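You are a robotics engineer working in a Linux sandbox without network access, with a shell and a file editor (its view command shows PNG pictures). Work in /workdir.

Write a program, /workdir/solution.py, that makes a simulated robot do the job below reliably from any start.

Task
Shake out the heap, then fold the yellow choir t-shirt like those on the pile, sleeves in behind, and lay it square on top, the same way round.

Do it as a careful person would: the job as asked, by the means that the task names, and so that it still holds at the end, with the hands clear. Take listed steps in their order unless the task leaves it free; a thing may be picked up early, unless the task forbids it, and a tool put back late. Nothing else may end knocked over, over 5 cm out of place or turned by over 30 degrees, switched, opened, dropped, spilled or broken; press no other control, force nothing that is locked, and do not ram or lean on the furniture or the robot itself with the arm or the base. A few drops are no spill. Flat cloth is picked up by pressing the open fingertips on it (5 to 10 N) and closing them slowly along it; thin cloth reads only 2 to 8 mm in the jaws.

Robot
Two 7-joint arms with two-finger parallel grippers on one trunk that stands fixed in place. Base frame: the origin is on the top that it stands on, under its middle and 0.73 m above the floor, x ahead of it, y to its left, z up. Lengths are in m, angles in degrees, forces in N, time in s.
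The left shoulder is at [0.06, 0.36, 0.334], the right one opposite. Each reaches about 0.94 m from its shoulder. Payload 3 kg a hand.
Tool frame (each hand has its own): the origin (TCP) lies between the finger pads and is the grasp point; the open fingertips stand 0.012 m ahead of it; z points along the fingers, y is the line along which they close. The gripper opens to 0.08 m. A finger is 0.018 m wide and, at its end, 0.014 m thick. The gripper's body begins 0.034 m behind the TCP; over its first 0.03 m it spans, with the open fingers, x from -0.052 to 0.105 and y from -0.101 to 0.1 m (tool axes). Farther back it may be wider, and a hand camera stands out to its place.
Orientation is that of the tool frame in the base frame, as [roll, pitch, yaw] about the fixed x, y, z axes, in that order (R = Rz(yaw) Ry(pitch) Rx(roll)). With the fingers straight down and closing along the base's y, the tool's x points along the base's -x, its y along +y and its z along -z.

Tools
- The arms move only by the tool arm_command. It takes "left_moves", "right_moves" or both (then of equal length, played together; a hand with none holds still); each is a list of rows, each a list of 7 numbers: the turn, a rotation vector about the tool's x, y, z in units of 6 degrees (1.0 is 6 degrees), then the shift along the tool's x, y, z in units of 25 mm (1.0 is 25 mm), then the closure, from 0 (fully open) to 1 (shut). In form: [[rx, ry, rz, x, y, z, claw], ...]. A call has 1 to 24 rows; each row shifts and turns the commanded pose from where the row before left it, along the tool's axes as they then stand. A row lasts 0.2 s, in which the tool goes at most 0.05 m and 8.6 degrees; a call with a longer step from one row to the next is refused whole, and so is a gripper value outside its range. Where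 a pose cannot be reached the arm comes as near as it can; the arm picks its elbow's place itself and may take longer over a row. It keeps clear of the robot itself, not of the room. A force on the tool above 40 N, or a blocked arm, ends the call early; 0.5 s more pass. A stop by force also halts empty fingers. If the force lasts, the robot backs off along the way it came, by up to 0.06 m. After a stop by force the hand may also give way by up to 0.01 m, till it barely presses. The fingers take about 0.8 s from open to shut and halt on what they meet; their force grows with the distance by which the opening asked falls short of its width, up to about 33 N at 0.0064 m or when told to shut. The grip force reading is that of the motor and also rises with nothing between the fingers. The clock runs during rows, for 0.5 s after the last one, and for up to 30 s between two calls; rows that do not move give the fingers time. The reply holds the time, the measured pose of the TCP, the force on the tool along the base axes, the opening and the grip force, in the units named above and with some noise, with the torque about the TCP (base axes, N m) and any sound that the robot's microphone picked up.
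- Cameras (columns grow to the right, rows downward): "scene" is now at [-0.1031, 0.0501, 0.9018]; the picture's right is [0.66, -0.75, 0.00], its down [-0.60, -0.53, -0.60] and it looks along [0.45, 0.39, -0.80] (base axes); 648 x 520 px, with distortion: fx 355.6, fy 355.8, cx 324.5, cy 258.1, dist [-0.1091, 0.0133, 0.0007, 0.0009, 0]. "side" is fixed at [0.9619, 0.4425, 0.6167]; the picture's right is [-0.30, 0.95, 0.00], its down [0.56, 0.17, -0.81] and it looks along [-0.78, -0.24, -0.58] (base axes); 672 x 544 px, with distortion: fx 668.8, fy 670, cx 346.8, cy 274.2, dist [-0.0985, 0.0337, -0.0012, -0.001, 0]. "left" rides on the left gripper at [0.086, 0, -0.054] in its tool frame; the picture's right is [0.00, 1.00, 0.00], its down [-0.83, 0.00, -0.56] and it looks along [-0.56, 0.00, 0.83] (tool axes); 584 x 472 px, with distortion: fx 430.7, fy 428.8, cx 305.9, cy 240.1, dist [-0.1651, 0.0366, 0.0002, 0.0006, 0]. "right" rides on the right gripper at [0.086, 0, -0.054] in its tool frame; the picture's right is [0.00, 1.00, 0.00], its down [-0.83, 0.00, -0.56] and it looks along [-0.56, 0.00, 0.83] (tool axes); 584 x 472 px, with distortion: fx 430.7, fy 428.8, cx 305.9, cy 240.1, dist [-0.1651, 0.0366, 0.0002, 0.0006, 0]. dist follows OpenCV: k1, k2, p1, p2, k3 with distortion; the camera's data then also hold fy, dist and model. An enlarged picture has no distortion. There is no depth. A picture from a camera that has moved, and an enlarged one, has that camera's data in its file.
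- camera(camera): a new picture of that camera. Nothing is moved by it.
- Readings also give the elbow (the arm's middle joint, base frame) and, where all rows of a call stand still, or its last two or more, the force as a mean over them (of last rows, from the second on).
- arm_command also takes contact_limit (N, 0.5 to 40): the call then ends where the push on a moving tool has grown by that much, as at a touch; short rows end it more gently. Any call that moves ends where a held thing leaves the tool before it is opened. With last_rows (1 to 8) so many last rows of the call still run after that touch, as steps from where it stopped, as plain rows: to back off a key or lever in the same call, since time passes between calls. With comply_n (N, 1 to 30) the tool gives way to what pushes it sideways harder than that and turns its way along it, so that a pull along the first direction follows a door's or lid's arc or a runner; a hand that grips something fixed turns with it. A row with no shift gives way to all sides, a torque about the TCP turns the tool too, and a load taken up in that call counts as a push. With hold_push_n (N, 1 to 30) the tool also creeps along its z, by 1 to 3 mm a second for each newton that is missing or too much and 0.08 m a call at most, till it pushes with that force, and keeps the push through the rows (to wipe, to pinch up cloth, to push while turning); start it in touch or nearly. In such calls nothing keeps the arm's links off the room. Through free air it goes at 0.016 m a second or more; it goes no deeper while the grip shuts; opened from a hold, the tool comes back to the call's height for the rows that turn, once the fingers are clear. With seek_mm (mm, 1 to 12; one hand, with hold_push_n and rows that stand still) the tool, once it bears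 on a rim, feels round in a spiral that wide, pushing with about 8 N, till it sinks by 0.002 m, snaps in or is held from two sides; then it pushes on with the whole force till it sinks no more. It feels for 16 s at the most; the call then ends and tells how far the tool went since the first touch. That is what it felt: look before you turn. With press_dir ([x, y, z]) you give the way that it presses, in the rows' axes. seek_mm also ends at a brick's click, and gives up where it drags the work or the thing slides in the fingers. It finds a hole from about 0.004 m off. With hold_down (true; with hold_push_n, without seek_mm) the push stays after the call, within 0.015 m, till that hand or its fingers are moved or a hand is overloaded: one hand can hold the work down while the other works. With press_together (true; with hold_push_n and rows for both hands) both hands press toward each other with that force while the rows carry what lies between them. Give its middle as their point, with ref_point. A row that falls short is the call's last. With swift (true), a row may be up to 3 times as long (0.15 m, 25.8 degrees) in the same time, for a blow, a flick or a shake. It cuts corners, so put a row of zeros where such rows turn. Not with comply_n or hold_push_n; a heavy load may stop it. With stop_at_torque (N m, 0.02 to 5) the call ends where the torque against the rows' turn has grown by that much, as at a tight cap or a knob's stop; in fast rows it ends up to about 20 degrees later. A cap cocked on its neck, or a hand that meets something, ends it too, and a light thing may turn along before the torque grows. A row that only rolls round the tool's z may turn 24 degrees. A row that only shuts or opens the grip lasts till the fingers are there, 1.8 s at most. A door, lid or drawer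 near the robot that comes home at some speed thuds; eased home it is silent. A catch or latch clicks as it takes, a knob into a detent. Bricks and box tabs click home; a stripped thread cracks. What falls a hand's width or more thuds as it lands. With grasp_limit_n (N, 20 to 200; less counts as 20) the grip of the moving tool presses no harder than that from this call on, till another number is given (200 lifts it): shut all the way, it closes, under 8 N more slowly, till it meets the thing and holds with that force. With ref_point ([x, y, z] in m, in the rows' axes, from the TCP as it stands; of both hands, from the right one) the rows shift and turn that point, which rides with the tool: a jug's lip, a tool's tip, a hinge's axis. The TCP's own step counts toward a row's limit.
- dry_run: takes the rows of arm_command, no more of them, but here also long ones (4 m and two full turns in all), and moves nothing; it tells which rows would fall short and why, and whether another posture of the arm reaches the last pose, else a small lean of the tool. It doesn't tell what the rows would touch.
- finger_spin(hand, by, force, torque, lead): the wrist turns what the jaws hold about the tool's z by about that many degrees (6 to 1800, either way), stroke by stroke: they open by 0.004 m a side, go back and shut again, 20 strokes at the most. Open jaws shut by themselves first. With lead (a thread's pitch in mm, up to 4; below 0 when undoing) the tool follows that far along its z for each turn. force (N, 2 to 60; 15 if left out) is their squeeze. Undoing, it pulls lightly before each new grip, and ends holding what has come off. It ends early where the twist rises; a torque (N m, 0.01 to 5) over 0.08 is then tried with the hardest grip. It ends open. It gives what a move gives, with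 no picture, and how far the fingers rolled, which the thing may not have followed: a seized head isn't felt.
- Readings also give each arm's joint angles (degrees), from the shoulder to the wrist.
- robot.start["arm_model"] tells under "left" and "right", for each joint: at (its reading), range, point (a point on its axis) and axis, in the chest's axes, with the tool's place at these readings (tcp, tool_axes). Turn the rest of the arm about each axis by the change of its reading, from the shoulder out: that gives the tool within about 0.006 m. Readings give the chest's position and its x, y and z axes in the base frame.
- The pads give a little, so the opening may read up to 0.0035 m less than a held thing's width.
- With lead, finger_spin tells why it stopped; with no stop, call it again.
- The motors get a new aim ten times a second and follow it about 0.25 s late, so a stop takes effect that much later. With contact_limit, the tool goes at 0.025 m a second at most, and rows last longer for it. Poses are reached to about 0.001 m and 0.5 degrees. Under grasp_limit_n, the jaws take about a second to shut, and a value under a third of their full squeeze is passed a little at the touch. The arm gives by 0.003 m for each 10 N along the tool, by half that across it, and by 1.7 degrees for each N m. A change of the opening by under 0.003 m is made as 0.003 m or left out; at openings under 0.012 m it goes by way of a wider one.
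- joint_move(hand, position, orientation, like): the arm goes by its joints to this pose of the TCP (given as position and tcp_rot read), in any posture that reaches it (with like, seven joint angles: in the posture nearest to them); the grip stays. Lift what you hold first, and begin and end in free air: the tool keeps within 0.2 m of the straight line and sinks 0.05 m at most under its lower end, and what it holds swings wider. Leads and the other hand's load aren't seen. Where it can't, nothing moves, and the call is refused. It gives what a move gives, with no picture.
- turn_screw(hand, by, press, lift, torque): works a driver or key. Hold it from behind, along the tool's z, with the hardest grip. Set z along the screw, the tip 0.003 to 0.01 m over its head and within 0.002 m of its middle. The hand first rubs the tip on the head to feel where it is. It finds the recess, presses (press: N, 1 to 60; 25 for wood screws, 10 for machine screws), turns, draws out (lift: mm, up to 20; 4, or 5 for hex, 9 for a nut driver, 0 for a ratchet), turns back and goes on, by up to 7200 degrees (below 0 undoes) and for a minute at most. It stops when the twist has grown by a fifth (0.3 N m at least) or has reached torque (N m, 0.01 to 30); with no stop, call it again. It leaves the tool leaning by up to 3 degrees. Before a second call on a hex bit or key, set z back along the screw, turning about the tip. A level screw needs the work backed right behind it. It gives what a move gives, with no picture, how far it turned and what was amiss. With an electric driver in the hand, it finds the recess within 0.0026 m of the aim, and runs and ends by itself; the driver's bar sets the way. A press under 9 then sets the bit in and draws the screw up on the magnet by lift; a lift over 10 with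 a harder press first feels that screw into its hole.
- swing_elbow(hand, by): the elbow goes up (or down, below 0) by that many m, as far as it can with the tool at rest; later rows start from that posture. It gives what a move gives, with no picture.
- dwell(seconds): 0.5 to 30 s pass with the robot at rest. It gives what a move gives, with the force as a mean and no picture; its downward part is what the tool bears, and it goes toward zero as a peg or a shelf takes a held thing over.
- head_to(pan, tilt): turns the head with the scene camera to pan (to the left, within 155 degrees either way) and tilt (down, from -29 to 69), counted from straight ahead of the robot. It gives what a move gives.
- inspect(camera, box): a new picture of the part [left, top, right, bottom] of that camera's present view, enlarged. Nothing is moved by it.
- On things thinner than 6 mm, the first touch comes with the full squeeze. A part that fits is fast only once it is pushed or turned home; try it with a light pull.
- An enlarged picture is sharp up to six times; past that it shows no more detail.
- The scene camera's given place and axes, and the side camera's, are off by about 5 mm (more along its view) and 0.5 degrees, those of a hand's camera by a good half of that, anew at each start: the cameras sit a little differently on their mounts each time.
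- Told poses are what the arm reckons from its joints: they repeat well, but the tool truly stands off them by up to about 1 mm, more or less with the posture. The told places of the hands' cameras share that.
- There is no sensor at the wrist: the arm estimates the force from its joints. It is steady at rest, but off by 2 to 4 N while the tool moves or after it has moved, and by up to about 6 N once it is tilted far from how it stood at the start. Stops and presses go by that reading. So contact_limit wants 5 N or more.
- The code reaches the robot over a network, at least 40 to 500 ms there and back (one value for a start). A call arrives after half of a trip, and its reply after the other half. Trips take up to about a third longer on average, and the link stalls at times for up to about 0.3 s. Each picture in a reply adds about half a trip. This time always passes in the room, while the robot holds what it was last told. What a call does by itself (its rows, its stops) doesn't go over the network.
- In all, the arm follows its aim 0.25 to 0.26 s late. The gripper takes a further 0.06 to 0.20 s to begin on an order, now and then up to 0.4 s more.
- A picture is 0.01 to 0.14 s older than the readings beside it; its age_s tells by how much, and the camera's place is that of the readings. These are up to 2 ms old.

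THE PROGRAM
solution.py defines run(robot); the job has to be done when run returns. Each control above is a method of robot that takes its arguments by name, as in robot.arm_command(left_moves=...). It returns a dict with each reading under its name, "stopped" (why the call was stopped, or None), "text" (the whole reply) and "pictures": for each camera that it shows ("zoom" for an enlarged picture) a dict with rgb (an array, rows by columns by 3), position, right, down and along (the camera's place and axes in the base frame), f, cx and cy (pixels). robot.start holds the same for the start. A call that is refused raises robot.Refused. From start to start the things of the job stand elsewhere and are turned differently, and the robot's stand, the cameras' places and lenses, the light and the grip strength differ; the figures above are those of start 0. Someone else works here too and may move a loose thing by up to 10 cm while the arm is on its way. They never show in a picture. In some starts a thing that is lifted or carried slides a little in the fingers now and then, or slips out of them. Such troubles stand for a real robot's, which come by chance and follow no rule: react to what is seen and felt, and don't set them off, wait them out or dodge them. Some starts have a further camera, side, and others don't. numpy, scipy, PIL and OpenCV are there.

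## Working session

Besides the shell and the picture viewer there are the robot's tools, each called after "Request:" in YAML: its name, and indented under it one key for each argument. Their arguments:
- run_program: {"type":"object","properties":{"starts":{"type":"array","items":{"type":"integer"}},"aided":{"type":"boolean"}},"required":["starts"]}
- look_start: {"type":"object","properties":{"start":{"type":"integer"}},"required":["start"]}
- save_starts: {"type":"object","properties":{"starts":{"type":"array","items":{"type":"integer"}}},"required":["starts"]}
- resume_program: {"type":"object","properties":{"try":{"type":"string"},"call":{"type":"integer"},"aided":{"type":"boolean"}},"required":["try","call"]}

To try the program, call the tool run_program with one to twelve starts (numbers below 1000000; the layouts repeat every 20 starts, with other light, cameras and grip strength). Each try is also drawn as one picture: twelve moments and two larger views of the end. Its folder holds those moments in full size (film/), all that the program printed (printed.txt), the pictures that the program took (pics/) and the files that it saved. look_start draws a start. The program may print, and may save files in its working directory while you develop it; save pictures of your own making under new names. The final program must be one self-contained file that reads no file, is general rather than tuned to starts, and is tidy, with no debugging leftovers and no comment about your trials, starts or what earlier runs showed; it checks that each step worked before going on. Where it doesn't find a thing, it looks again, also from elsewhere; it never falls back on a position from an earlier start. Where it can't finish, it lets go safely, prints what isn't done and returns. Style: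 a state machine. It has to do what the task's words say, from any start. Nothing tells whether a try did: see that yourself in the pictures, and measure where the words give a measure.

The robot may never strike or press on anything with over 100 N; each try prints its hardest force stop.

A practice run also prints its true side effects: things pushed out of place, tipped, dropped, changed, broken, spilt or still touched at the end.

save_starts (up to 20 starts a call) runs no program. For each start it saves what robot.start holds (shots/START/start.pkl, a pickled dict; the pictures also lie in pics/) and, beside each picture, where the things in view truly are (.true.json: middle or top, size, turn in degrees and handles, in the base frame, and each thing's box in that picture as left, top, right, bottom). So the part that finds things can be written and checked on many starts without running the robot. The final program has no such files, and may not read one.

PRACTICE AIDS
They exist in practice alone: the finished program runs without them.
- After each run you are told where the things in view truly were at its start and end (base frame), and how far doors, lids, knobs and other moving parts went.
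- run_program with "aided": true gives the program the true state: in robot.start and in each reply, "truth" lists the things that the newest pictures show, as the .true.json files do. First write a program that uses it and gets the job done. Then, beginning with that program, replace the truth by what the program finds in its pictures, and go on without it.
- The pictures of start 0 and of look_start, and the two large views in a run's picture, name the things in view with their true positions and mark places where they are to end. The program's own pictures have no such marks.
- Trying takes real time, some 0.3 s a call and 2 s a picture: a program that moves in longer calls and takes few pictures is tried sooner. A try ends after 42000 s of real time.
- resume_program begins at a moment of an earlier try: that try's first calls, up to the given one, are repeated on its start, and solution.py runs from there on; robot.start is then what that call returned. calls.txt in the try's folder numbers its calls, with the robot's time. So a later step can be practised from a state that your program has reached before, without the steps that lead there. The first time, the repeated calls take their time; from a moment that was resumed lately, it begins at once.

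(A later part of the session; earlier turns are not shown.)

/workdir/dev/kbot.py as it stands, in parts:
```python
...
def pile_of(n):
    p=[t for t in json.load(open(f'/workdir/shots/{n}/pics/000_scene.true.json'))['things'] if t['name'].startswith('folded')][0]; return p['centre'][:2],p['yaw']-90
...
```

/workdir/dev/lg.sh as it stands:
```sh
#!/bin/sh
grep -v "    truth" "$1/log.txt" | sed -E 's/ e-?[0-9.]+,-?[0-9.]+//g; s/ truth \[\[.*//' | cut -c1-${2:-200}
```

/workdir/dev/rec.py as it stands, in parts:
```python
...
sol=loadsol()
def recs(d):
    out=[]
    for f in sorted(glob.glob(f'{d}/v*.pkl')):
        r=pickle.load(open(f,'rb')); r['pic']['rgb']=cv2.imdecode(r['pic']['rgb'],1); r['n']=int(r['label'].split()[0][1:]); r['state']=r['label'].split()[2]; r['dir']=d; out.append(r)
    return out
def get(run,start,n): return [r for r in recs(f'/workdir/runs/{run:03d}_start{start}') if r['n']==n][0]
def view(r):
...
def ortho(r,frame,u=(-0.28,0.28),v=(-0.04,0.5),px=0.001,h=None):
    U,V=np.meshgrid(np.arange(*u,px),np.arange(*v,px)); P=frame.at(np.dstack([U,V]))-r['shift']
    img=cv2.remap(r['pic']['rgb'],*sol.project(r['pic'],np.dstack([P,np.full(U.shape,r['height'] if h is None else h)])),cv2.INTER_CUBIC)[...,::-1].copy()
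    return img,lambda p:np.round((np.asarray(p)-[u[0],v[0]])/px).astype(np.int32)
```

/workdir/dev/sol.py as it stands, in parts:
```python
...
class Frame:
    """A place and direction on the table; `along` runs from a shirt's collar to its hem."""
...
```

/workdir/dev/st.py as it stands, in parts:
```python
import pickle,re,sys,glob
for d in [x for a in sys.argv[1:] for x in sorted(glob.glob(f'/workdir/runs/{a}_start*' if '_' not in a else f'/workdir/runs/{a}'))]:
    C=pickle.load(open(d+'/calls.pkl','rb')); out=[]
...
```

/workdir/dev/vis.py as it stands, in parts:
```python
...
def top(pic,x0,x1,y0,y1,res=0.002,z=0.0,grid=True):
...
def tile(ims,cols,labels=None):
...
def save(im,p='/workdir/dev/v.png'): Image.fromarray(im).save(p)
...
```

View /workdir/dev/v.png

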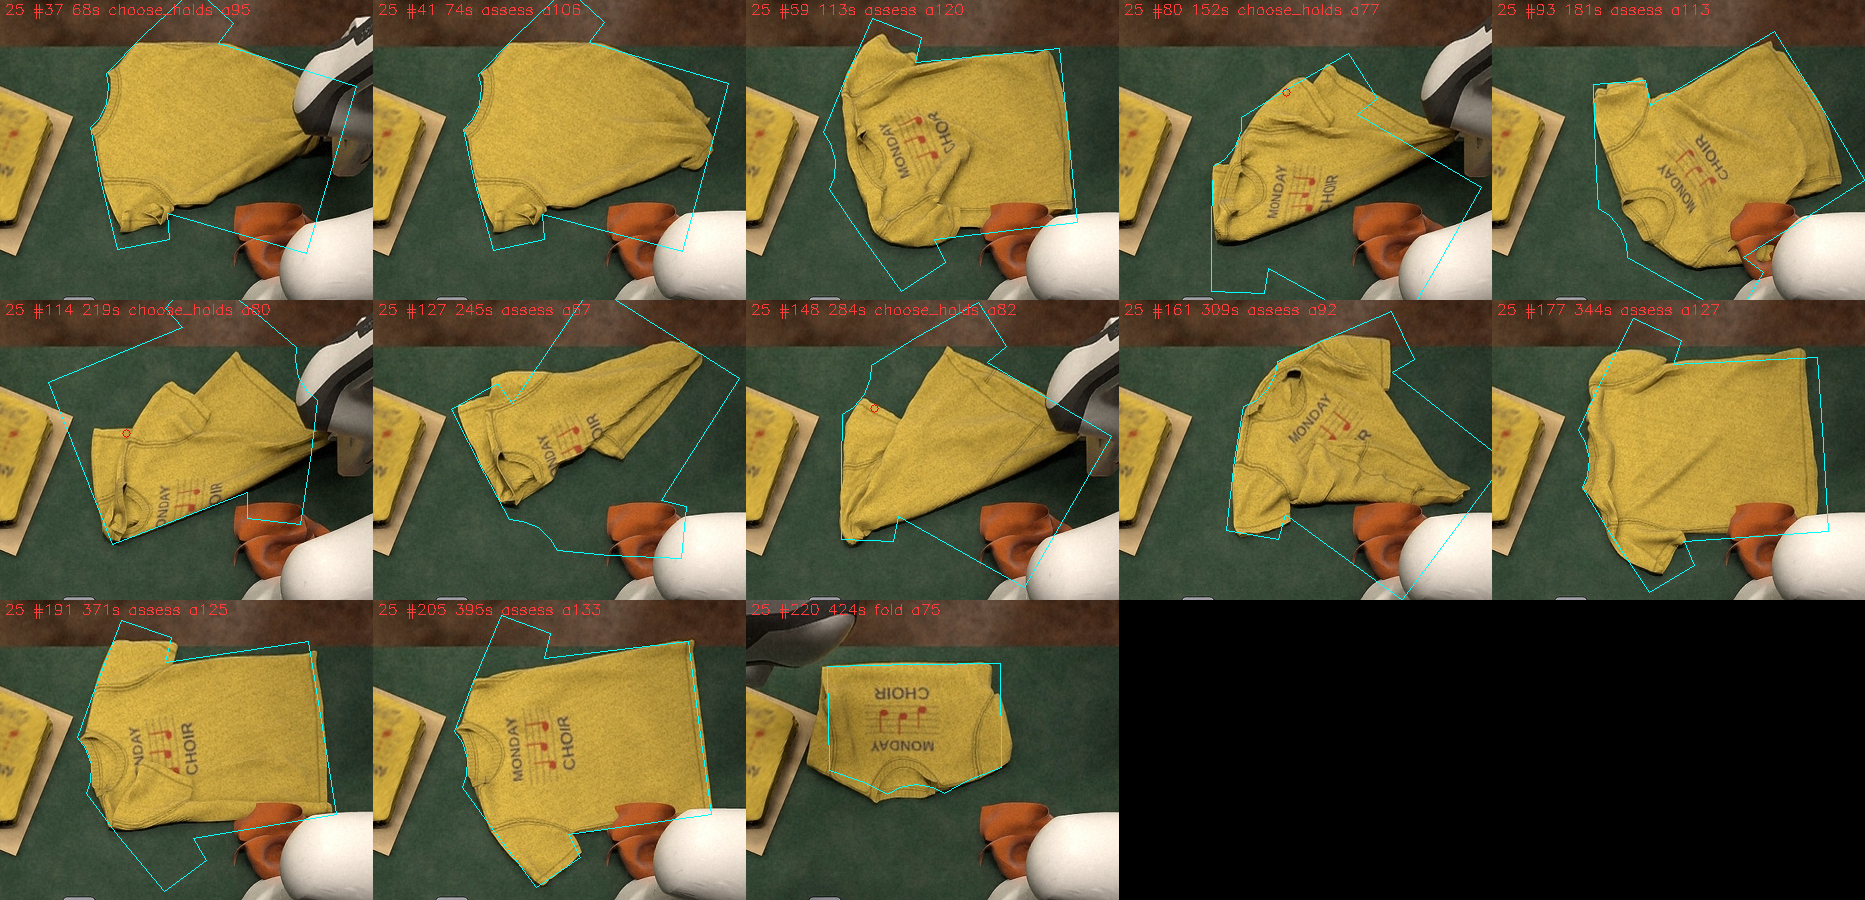

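```bash
cd /workdir/dev; grep -E "^==|yoke|seen|look " ../runs/019_start25/log.txt | cut -c1-140 | grep -vE "hang|second|spread" | head -90
```

```text
== survey after #0 t=0.0 holding=[]
== take_heap after #0 t=0.0 holding=[]
    look True area 0.034 edge 0.534 shift [0.0, 0.0]
    look True area 0.059 edge 0.54 shift [0.004, 0.006]
== choose_holds after #36 t=68.1 holding=['right']
    look True area 0.095 edge 0.538 shift [0.003, 0.003]
    yoke 0.967 [0.442, -0.034] -106.5 print_up False red 0 seams 2.421 3.01 right at [0.03, 0.392]
== assess after #38 t=69.8 holding=[]
    look True area 0.106 edge 0.538 shift [0.003, 0.003]
    yoke 0.967 [0.439, -0.033] -105.5 print_up False red 0 seams 2.218 2.266 right at [0.12, 0.503]
== take_shoulders after #41 t=74.0 holding=[]
== lay_by_shoulders after #49 t=89.3 holding=['left', 'right']
== assess after #55 t=103.7 holding=[]
    look True area 0.12 edge 0.538 shift [0.003, 0.003]
    yoke 0.7 [0.333, -0.002] -84.0 print_up True red 212 seams 11.937 4.229 right at [0.03, 0.554]
== take_hem after #59 t=112.7 holding=[]
    look True area 0.06 edge 0.538 shift [0.003, 0.003]
== choose_holds after #79 t=151.5 holding=['right']
    look True area 0.077 edge 0.538 shift [0.004, 0.001]
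    yoke 0.85 [0.369, -0.054] -120.0 print_up True red 172 seams 35.357 20.109 right at [0.186, 0.338]
    seen (0.04, 0.18, -0.01, 0.08) 0.938
== lay_by_side after #84 t=159.7 holding=['left', 'right']
== assess after #89 t=174.8 holding=[]
    look True area 0.113 edge 0.538 shift [0.004, 0.001]
    yoke 0.733 [0.204, -0.077] -58.5 print_up True red 157 seams 51.497 4.249 right at [-0.064, 0.516]
== take_hem after #93 t=180.6 holding=[]
    look True area 0.049 edge 0.538 shift [0.004, 0.001]
== choose_holds after #113 t=219.3 holding=['right']
    look True area 0.08 edge 0.538 shift [0.004, 0.001]
    yoke 0.683 [0.491, -0.411] 111.5 print_up False red 105 seams 19.134 3.058 right at [0.126, 0.033]
== lay_by_side after #118 t=226.9 holding=['left', 'right']
== assess after #123 t=239.7 holding=[]
    look True area 0.067 edge 0.538 shift [0.004, 0.001]
    yoke 0.433 [0.201, -0.148] -33.0 print_up True red 85 seams 4.989 12.98 right at [-0.218, 0.403]
== take_hem after #127 t=244.8 holding=[]
    look True area 0.047 edge 0.538 shift [0.004, 0.001]
== choose_holds after #147 t=283.8 holding=['right']
    look True area 0.082 edge 0.538 shift [0.004, 0.001]
    yoke 0.533 [0.461, -0.059] -120.0 print_up False red 0 seams 7.721 31.276 right at [0.099, 0.374]
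    seen (0.04, 0.18, -0.01, 0.08) 0.0
== lay_by_side after #152 t=291.4 holding=['left', 'right']
== assess after #157 t=303.9 holding=[]
    look True area 0.092 edge 0.54 shift [0.004, 0.001]
    yoke 0.783 [0.472, -0.113] -127.0 print_up True red 127 seams 4.031 2.29 right at [0.222, 0.381]
== take_shoulders after #161 t=309.1 holding=[]
== lay_by_shoulders after #167 t=320.1 holding=['left', 'right']
== assess after #173 t=334.6 holding=[]
    look True area 0.127 edge 0.538 shift [0.004, 0.001]
    yoke 0.8 [0.338, -0.018] -86.5 print_up False red 0 seams 3.364 2.66 right at [0.051, 0.536]
    seen (-0.11, 0.11, 0.4, 0.5) 1.0
== take_side after #177 t=344.1 holding=[]
== lay_by_side after #183 t=354.5 holding=['left', 'right']
== assess after #187 t=365.7 holding=[]
    look True area 0.125 edge 0.538 shift [0.004, 0.001]
    yoke 0.817 [0.325, -0.007] -81.0 print_up True red 187 seams 6.234 2.33 right at [0.009, 0.551]
    seen (-0.11, 0.11, 0.4, 0.5) 1.0
== take_side after #191 t=370.8 holding=[]
== lay_by_side after #197 t=380.5 holding=['left', 'right']
== assess after #201 t=390.5 holding=[]
    look True area 0.133 edge 0.538 shift [0.004, 0.001]
    yoke 0.833 [0.337, -0.013] -82.5 print_up True red 239 seams 2.42 2.139 right at [0.012, 0.544]
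    seen (-0.11, 0.11, 0.4, 0.5) 1.0
    seen (-0.2, 0.2, 0.225, 0.25) 1.0
    seen (-0.1, 0.1, 0.4, 0.5) 1.0
== halve after #205 t=395.4 holding=[]
== take_fold after #214 t=416.1 holding=[]
    look True area 0.075 edge 0.536 shift [0.004, 0.001]
    seen (-0.08, 0.08, -0.01, 0.03) 0.333
== take_heap after #220 t=424.0 holding=[]
    look True area 0.03 edge 0.538 shift [0.004, 0.001]
```

```bash
cd /workdir/dev; cat rec.py vis.py; cat > zoom.py <<'E'
import sys; sys.path.insert(0,'/workdir/dev')
from rec import *
from vis import top,tile,save
# zoom.py cols res run:n,n run:n
cols=int(sys.argv[1]); res=float(sys.argv[2]); ims=[];labs=[]
for a in sys.argv[3:]:
    d,ns=a.split(':'); d='/workdir/runs/'+d.replace('_','_start')
    for r in recs(d):
        if r['label'].split()[0][1:] in ns.split(',') and r['area'][0][0]==0.06:
            box=(0.2,0.58,-0.34,0.1) if r['state']=='take_fold' else (0.1,0.58,-0.5,0.06)
            im=top(r['pic'],*box,res=res,z=r['height'],grid=False); px=lambda p:(int((box[3]-p[1])/res),int((box[1]-p[0])/res))
            for f in r['frames']: cv2.polylines(im,[np.array([px(p-r['shift']) for p in f])],True,(0,255,255),1)
            for m in r['marks']: cv2.circle(im,px(m-r['shift']),4,(255,0,0),1)
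            ims.append(im); labs.append(d[-2:]+' '+r['label'])
save(tile(ims,cols,labs))
E
rm -f v.png; python zoom.py 3 0.0007 019_25:220 019_39:73,244 019_22:157 019_33:160 019_38:73
```

```text
import sys,glob,pickle,cv2,numpy as np; sys.path.insert(0,'/workdir/dev')
from kbot import loadsol
sol=loadsol()
def recs(d):
    out=[]
    for f in sorted(glob.glob(f'{d}/v*.pkl')):
        r=pickle.load(open(f,'rb')); r['pic']['rgb']=cv2.imdecode(r['pic']['rgb'],1); r['n']=int(r['label'].split()[0][1:]); r['state']=r['label'].split()[2]; r['dir']=d; out.append(r)
    return out
def get(run,start,n): return [r for r in recs(f'/workdir/runs/{run:03d}_start{start}') if r['n']==n][0]
def view(r):
    v=sol.View(r['pic'],r['area'],r['height'],r['shift']); v.cloth,v.bare,v.red=r['masks']; return v
def ortho(r,frame,u=(-0.28,0.28),v=(-0.04,0.5),px=0.001,h=None):
    U,V=np.meshgrid(np.arange(*u,px),np.arange(*v,px)); P=frame.at(np.dstack([U,V]))-r['shift']
    img=cv2.remap(r['pic']['rgb'],*sol.project(r['pic'],np.dstack([P,np.full(U.shape,r['height'] if h is None else h)])),cv2.INTER_CUBIC)[...,::-1].copy()
    return img,lambda p:np.round((np.asarray(p)-[u[0],v[0]])/px).astype(np.int32)
import pickle, numpy as np, cv2, json, glob
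from PIL import Image
def load(p):
    if p.endswith('.pkl'): return pickle.load(open(p,'rb'))['pic']
    d=json.load(open(p[:-4]+'.json')); d={k:(np.array(v) if isinstance(v,list) else v) for k,v in d.items()}
    d['rgb']=np.array(Image.open(p).convert('RGB')); return d
def project(pic,P):
    P=np.asarray(P,float)-pic['position']
    z=P@pic['along']; x=P@pic['right']/z; y=P@pic['down']/z
    if pic.get('dist') is not None:
        k1,k2,p1,p2,k3=pic['dist']; r2=x*x+y*y; s=1+k1*r2+k2*r2*r2+k3*r2**3
        x,y=x*s+2*p1*x*y+p2*(r2+2*x*x), y*s+p1*(r2+2*y*y)+2*p2*x*y
    return np.stack([pic['f']*x+pic['cx'],pic.get('fy',pic['f'])*y+pic['cy']],-1)
def top(pic,x0,x1,y0,y1,res=0.002,z=0.0,grid=True):
    xs=np.arange(x1,x0,-res); ys=np.arange(y1,y0,-res)
    X,Y=np.meshgrid(xs,ys,indexing='ij')
    uv=project(pic,np.stack([X,Y,np.full_like(X,z)],-1)).astype(np.float32)
    im=cv2.remap(pic['rgb'],uv[...,0],uv[...,1],cv2.INTER_CUBIC)
    if grid:
        for x in np.arange(np.ceil(x0*10)/10,x1,0.1):
            r=int(round((x1-x)/res)); im[r:r+1,::4]=255; cv2.putText(im,f'{x:.1f}',(2,r-2),0,0.35,(255,255,255))
        for y in np.arange(np.ceil(y0*10)/10,y1,0.1):
            c=int(round((y1-y)/res)); im[::4,c:c+1]=255; cv2.putText(im,f'{y:.1f}',(c+2,10),0,0.35,(255,255,255))
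    return im
def tile(ims,cols,labels=None):
    h=max(i.shape[0] for i in ims); w=max(i.shape[1] for i in ims)
    rows=(len(ims)+cols-1)//cols
    W=np.zeros((h*rows,w*cols,3),np.uint8)
    for k,i in enumerate(ims):
        i=np.ascontiguousarray(i if i.ndim==3 else np.stack([i]*3,-1))
        if labels: cv2.putText(i,str(labels[k]),(4,14),0,0.5,(255,60,60),1)
        W[(k//cols)*h:(k//cols)*h+i.shape[0],(k%cols)*w:(k%cols)*w+i.shape[1]]=i
    return W
def save(im,p='/workdir/dev/v.png'): Image.fromarray(im).save(p)
def shot(path,x0=0.06,x1=0.62,y0=-0.50,y1=0.10,res=0.001,z=0.003,grid=True):
    D=pickle.load(open(path,'rb'))
    im=top(D['pic'],x0,x1,y0,y1,res=res,z=z,grid=grid)
    for T in [t for t in (D.get('truth') or []) if t['name'].startswith('yellow')]:
        for k,p in enumerate(T['own_corners']+[T['neck']]):
            c=(int((y1-p[1])/res),int((x1-p[0])/res)); cv2.circle(im,c,3,(255,0,255),1); cv2.putText(im,'HhSsN'[k],(c[0]+5,c[1]),0,0.5,(255,0,255),1)
    return im
```

View /workdir/dev/v.png

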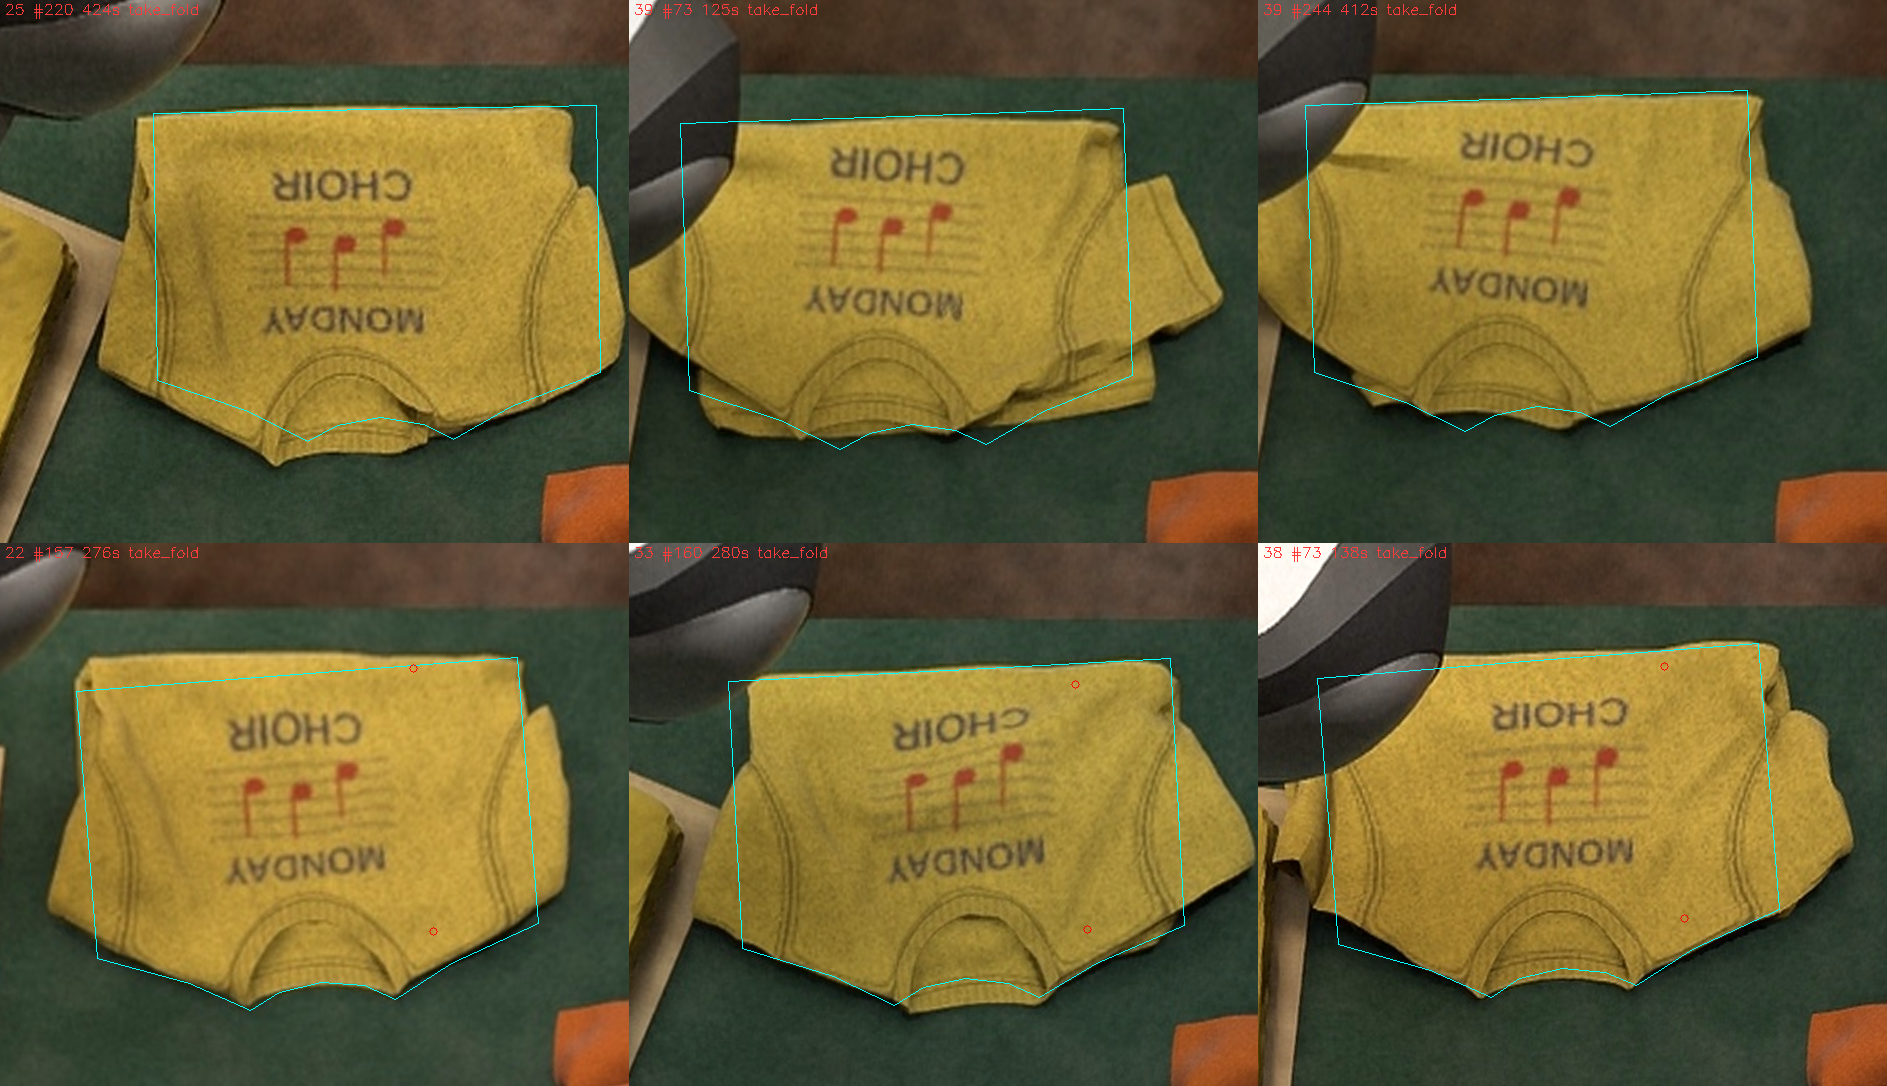

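```bash
cd /workdir/dev; cat > pileview.py <<'E'
import sys; sys.path.insert(0,'/workdir/dev')
from rec import *
from vis import top,tile,save
from kbot import pile_of
ims=[];labs=[]
for d in [x for a in sys.argv[1:] for x in sorted(glob.glob(f'/workdir/runs/{a}_start*' if '_' not in a else '/workdir/runs/'+a.replace('_','_start')))]:
    n=int(d.split('start')[-1]); f=sol.Frame(*pile_of(n%20))
    for r in recs(d):
        if r['state']=='check':
            im,px=ortho(r,f,(-0.16,0.16),(-0.17,0.17),0.0007); im=np.ascontiguousarray(im[...,::-1])
            for m,c in ((0,(0,255,255)),(0.025,(255,0,0))): cv2.polylines(im,[px((sol.PILE_HALF+m)*[(1,1),(1,-1),(-1,-1),(-1,1)])],True,c,1)
            ims.append(im[:,::-1]); labs.append(f"{n} {r['label']}")
    for s in sorted(glob.glob(d+'/s*_check_*.jpg')):
        im=cv2.imread(s)[...,::-1]; ims.append(cv2.resize(im[60:400,300:620],None,fx=1.42,fy=1.42)); labs.append(f'{n} side')
save(tile(ims,4,labs))
E
rm -f v.png; python pileview.py 019
```

```text
(no output)
```

View /workdir/dev/v.png

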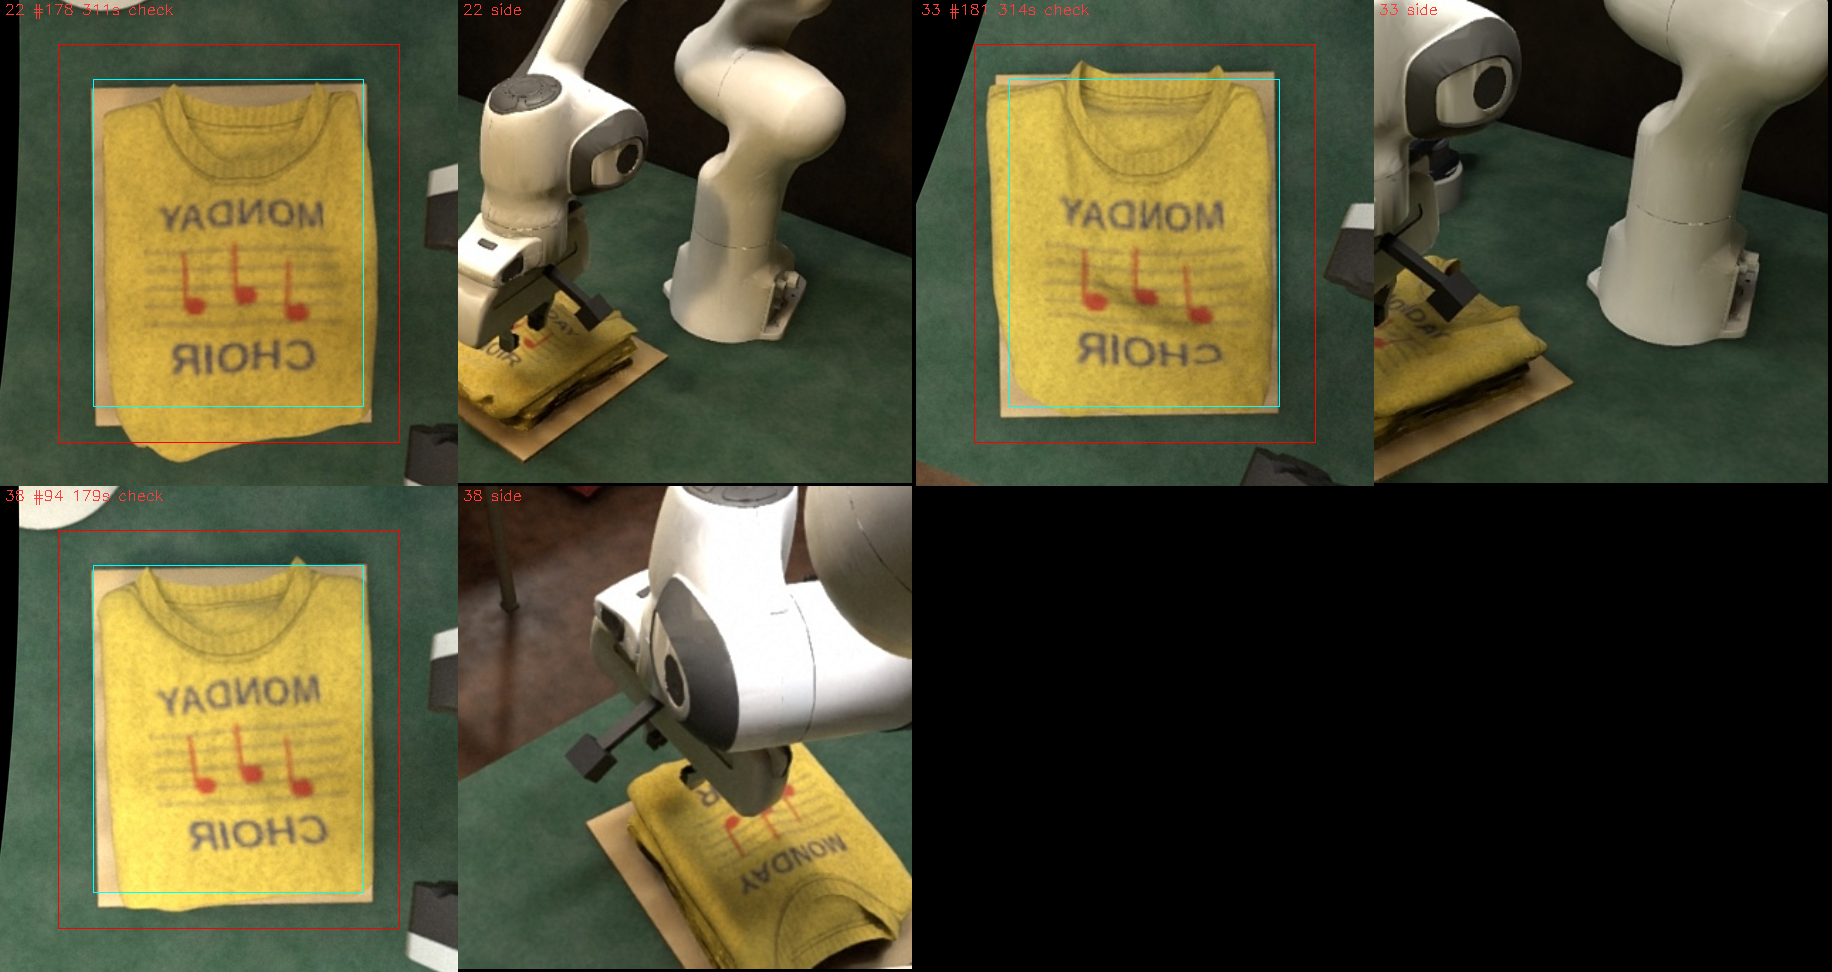

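View /workdir/runs/019_start38/film.png

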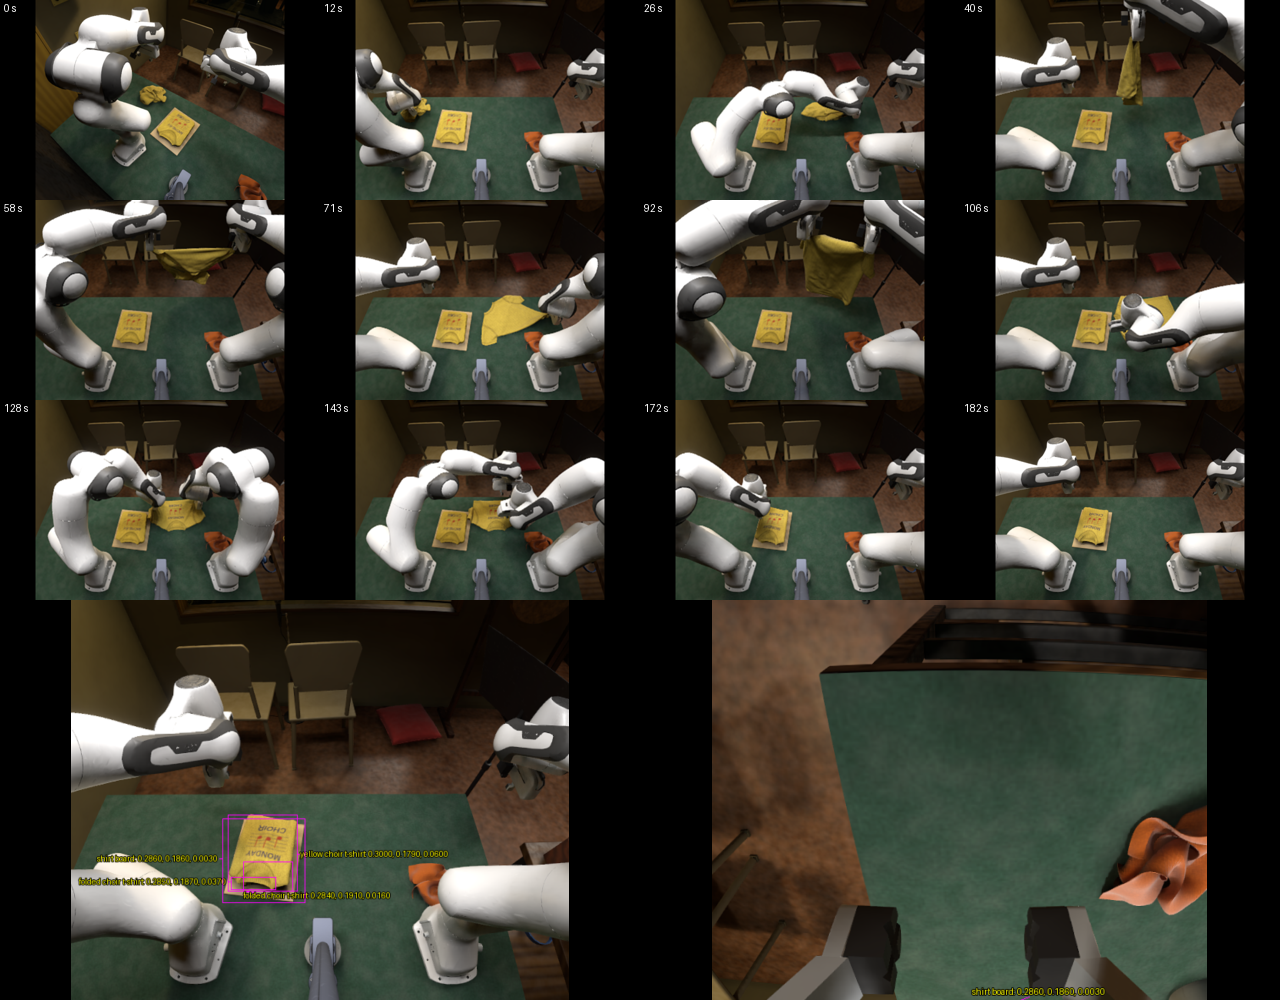

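```bash
cd /workdir/dev; ./lg.sh ../runs/019_start22 230 | sed -n '/== halve/,/== search/p' | head -70
```

```text
== halve after #142 t=249.8 holding=[]
    pinch left [0.484, -0.185] yaw -175.5
    pinch right [0.215, -0.206] yaw 4.5
  #143 t=252.9 r=4450 a | l6 [0.482, -0.185, 0.108] F[-1.7, 1.3, -1.9] g35.1 q3=7 | r6 [0.212, -0.206, 0.111] F[2.1, -2.5, 2.1] g34.8 q3=43
  #144 t=255.1 r=4454 j | r0 [0.212, -0.206, 0.111] F[1.4, 0.3, 2.7] g34.8 q3=-6
    offset [-0.002, 0.0] agree 1.0
    offset [-0.002, 0.0] agree 0.999
  #147 t=257.4 r=4474 a | l4 [0.484, -0.185, 0.02] F[0.1, 0.8, -1.9] g35.1 q3=8 | r4 [0.214, -0.206, 0.02] F[2.4, -1.6, 1.4] g33.9 q3=-5
  #148 t=259.8 r=4510 a | l9 [0.482, -0.186, 0.017] F[-2.2, 2.2, 8.6] g2.7 q3=8 | r9 [0.213, -0.206, 0.017] F[1.3, -2.5, 6.1] g4.8 q3=-4
  #149 t=266.2 r=4618 a | l24 [0.426, 0.03, 0.084] F[0.2, 1.7, -3.6] g2.1 q3=23 | r24 [0.428, -0.24, 0.087] F[0.2, -0.4, 2.0] g4.2 q3=-13
  #150 t=267.2 r=4639 a | l2 [0.489, 0.03, 0.028] F[-0.9, 1.6, -1.0] g2.1 q3=17 | r2 [0.488, -0.24, 0.028] F[-0.9, -1.3, 1.4] g4.2 q3=-7
  #151 t=268.2 r=4656 a | l2 [0.489, 0.03, 0.028] F[-1.8, 0.8, -3.2] g35.1 q3=17 | r2 [0.488, -0.24, 0.028] F[0.1, -1.4, -0.2] g35.1 q3=-7
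== take_fold after #151 t=268.2 holding=[]
  #152 t=269.9 r=4673 a | l2 [0.489, 0.029, 0.17] F[-2.2, 2.5, -2.7] g35.1 q3=27 | r2 [0.489, -0.24, 0.17] F[1.1, 0.0, -2.2] g35.1 q3=-15
  #153 t=271.9 r=4677 j | l0 [0.44, 0.27, 0.28] F[-1.1, 0.6, -5.4] g35.1 q3=-12
  #154 t=273.7 r=4683 j | r0 [0.42, -0.55, 0.25] F[0.3, -0.1, 0.4] g35.1 q3=-22
  #155 t=275.5 r=4687 j | l0 [0.36, 0.174, 0.3] F[-0.3, 2.3, -2.9] g35.1 q3=24
    fit [0.323, 0.234] -4.5 match 1.0
    look True area 0.074 edge 0.536 shift [0.002, 0.014]
    fit [0.259, -0.112] 4.5 match 0.598
    seen (-0.08, 0.08, -0.01, 0.03) 1.0
    pinch left [0.494, -0.175] yaw -175.5
    pinch right [0.31, -0.19] yaw 184.5
  #158 t=277.7 r=4694 a | l6 [0.493, -0.177, 0.112] F[-2.0, 1.4, -1.5] g55.8 q3=31 | r6 [0.31, -0.189, 0.11] F[0.7, 0.9, 1.8] g50.1 q3=-8
  #159 t=278.8 r=4697 j | l0 [0.493, -0.177, 0.112] F[0.1, 2.2, -2.2] g55.8 q3=24
    offset [0.0, 0.0] agree 0.998
    offset [0.0, -0.004] agree 0.968
  #162 t=281.2 r=4725 a | l4 [0.494, -0.175, 0.021] F[-0.3, 2.1, -2.7] g55.8 q3=21 | r4 [0.309, -0.191, 0.02] F[0.3, 1.0, 1.6] g50.1 q3=5
  #163 t=284.2 r=4791 a | l12 [0.492, -0.176, 0.017] F[-1.2, 3.2, 6.2] g8.4 q3=21 | r12 [0.31, -0.19, 0.017] F[0.1, -0.6, 8.3] g6.6 q3=6
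== stack after #163 t=284.2 holding=['left', 'right']
  #164 t=286.4 r=4836 a | l8 [0.492, -0.173, 0.375] F[-1.6, 1.7, -4.0] g5.4 q3=28 | r8 [0.309, -0.192, 0.378] F[1.4, -0.5, 1.2] g6.3 q3=-8
  #165 t=289.2 r=4880 a | l7 [0.42, 0.087, 0.378] F[-0.9, 1.0, -1.9] g5.1 q3=22 | r7 [0.235, 0.103, 0.379] F[1.0, 0.0, -0.3] g6.3 q3=22
  #166 t=292.9 r=4951 a | l15 [0.437, 0.315, 0.248] F[0.9, 1.1, -2.5] g5.1 q3=7 | r15 [0.252, 0.331, 0.248] F[2.2, -2.1, -0.7] g6.0 q3=31
  #167 t=296.2 r=5031 a | l10 [0.424, 0.153, 0.077] F[-1.3, 1.8, -1.7] g5.1 q3=17 | r10 [0.239, 0.166, 0.077] F[-0.2, -0.5, 0.7] g6.0 q3=9
  #168 t=297.2 r=5054 a | l2 [0.424, 0.153, 0.077] F[0.0, 3.3, -3.2] g35.1 q3=17 | r2 [0.238, 0.166, 0.076] F[1.1, 0.3, 1.1] g35.1 q3=9
  #169 t=298.2 r=5071 a | l2 [0.422, 0.138, 0.148] F[-0.3, 1.7, -1.9] g35.1 q3=19 | r2 [0.238, 0.152, 0.148] F[0.9, 0.7, 0.4] g35.1 q3=17
== pat after #169 t=298.2 holding=[]
  #171 t=301.3 r=5079 j | l0 [0.441, 0.27, 0.28] F[-0.7, 0.9, -2.7] g35.1 q3=-12
  #172 t=303.8 r=5084 j | r0 [0.419, -0.551, 0.25] F[2.4, -0.7, 0.4] g35.1 q3=-22
  #173 t=305.1 r=5087 a | l3 [0.415, 0.29, 0.118] F[-1.9, 1.8, -2.1] g14.4 q3=-15
  #174 t=308.1 r=5133 a | l2 [0.416, 0.289, 0.069] F[-1.9, 2.2, 1.6] g14.4 q3=-12 stopped in row 2 (left hand): the force on the tool changed by as much as was asked; the commanded pose now lies on the row's line, as far along as 
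  #175 t=309.1 r=5156 a | l2 [0.415, 0.289, 0.147] F[-0.6, 3.0, -3.3] g35.4 q3=-16
== check after #175 t=309.1 holding=[]
  #177 t=311.2 r=5164 j | l0 [0.363, 0.184, 0.3] F[0.6, 1.6, -6.7] g35.4 q3=23
  #179 t=312.7 r=5169 a | l3 [0.353, 0.215, 0.139] F[-0.8, 2.7, -0.1] g35.4 q3=7
  #180 t=314.3 r=5201 a | l2 [0.356, 0.213, 0.071] F[-1.7, 1.7, 5.3] g56.4 q3=8 stopped in row 2 (left hand): the force on the tool passed its limit at 102 N (the readings are from after the stop); the commanded pose is now the me
   TROUBLE Overload('stopped in row 2 (left hand): the force on the tool passed its limit at 102 N (the readings are from after the stop); the commanded pose is now the measured one')
== recover after #180 t=314.3 holding=[]
  #181 t=315.3 r=5223 a | l2 [0.356, 0.213, 0.073] F[-1.1, 0.1, 2.4] g56.4 q3=7 | r2 [0.42, -0.55, 0.25] F[1.0, 0.7, 0.8] g35.1 q3=-22
== assess after #181 t=315.3 holding=[]
  #182 t=316.3 r=5241 a | l2 [0.355, 0.213, 0.169] F[0.1, 1.7, -3.0] g56.1 q3=8
  #183 t=317.7 r=5244 j | l0 [0.441, 0.271, 0.28] F[-3.5, 2.6, -2.6] g56.1 q3=-12
    look False area 0.0 edge 0.538 shift [0.002, 0.014]
== search after #184 t=317.7 holding=[]
```

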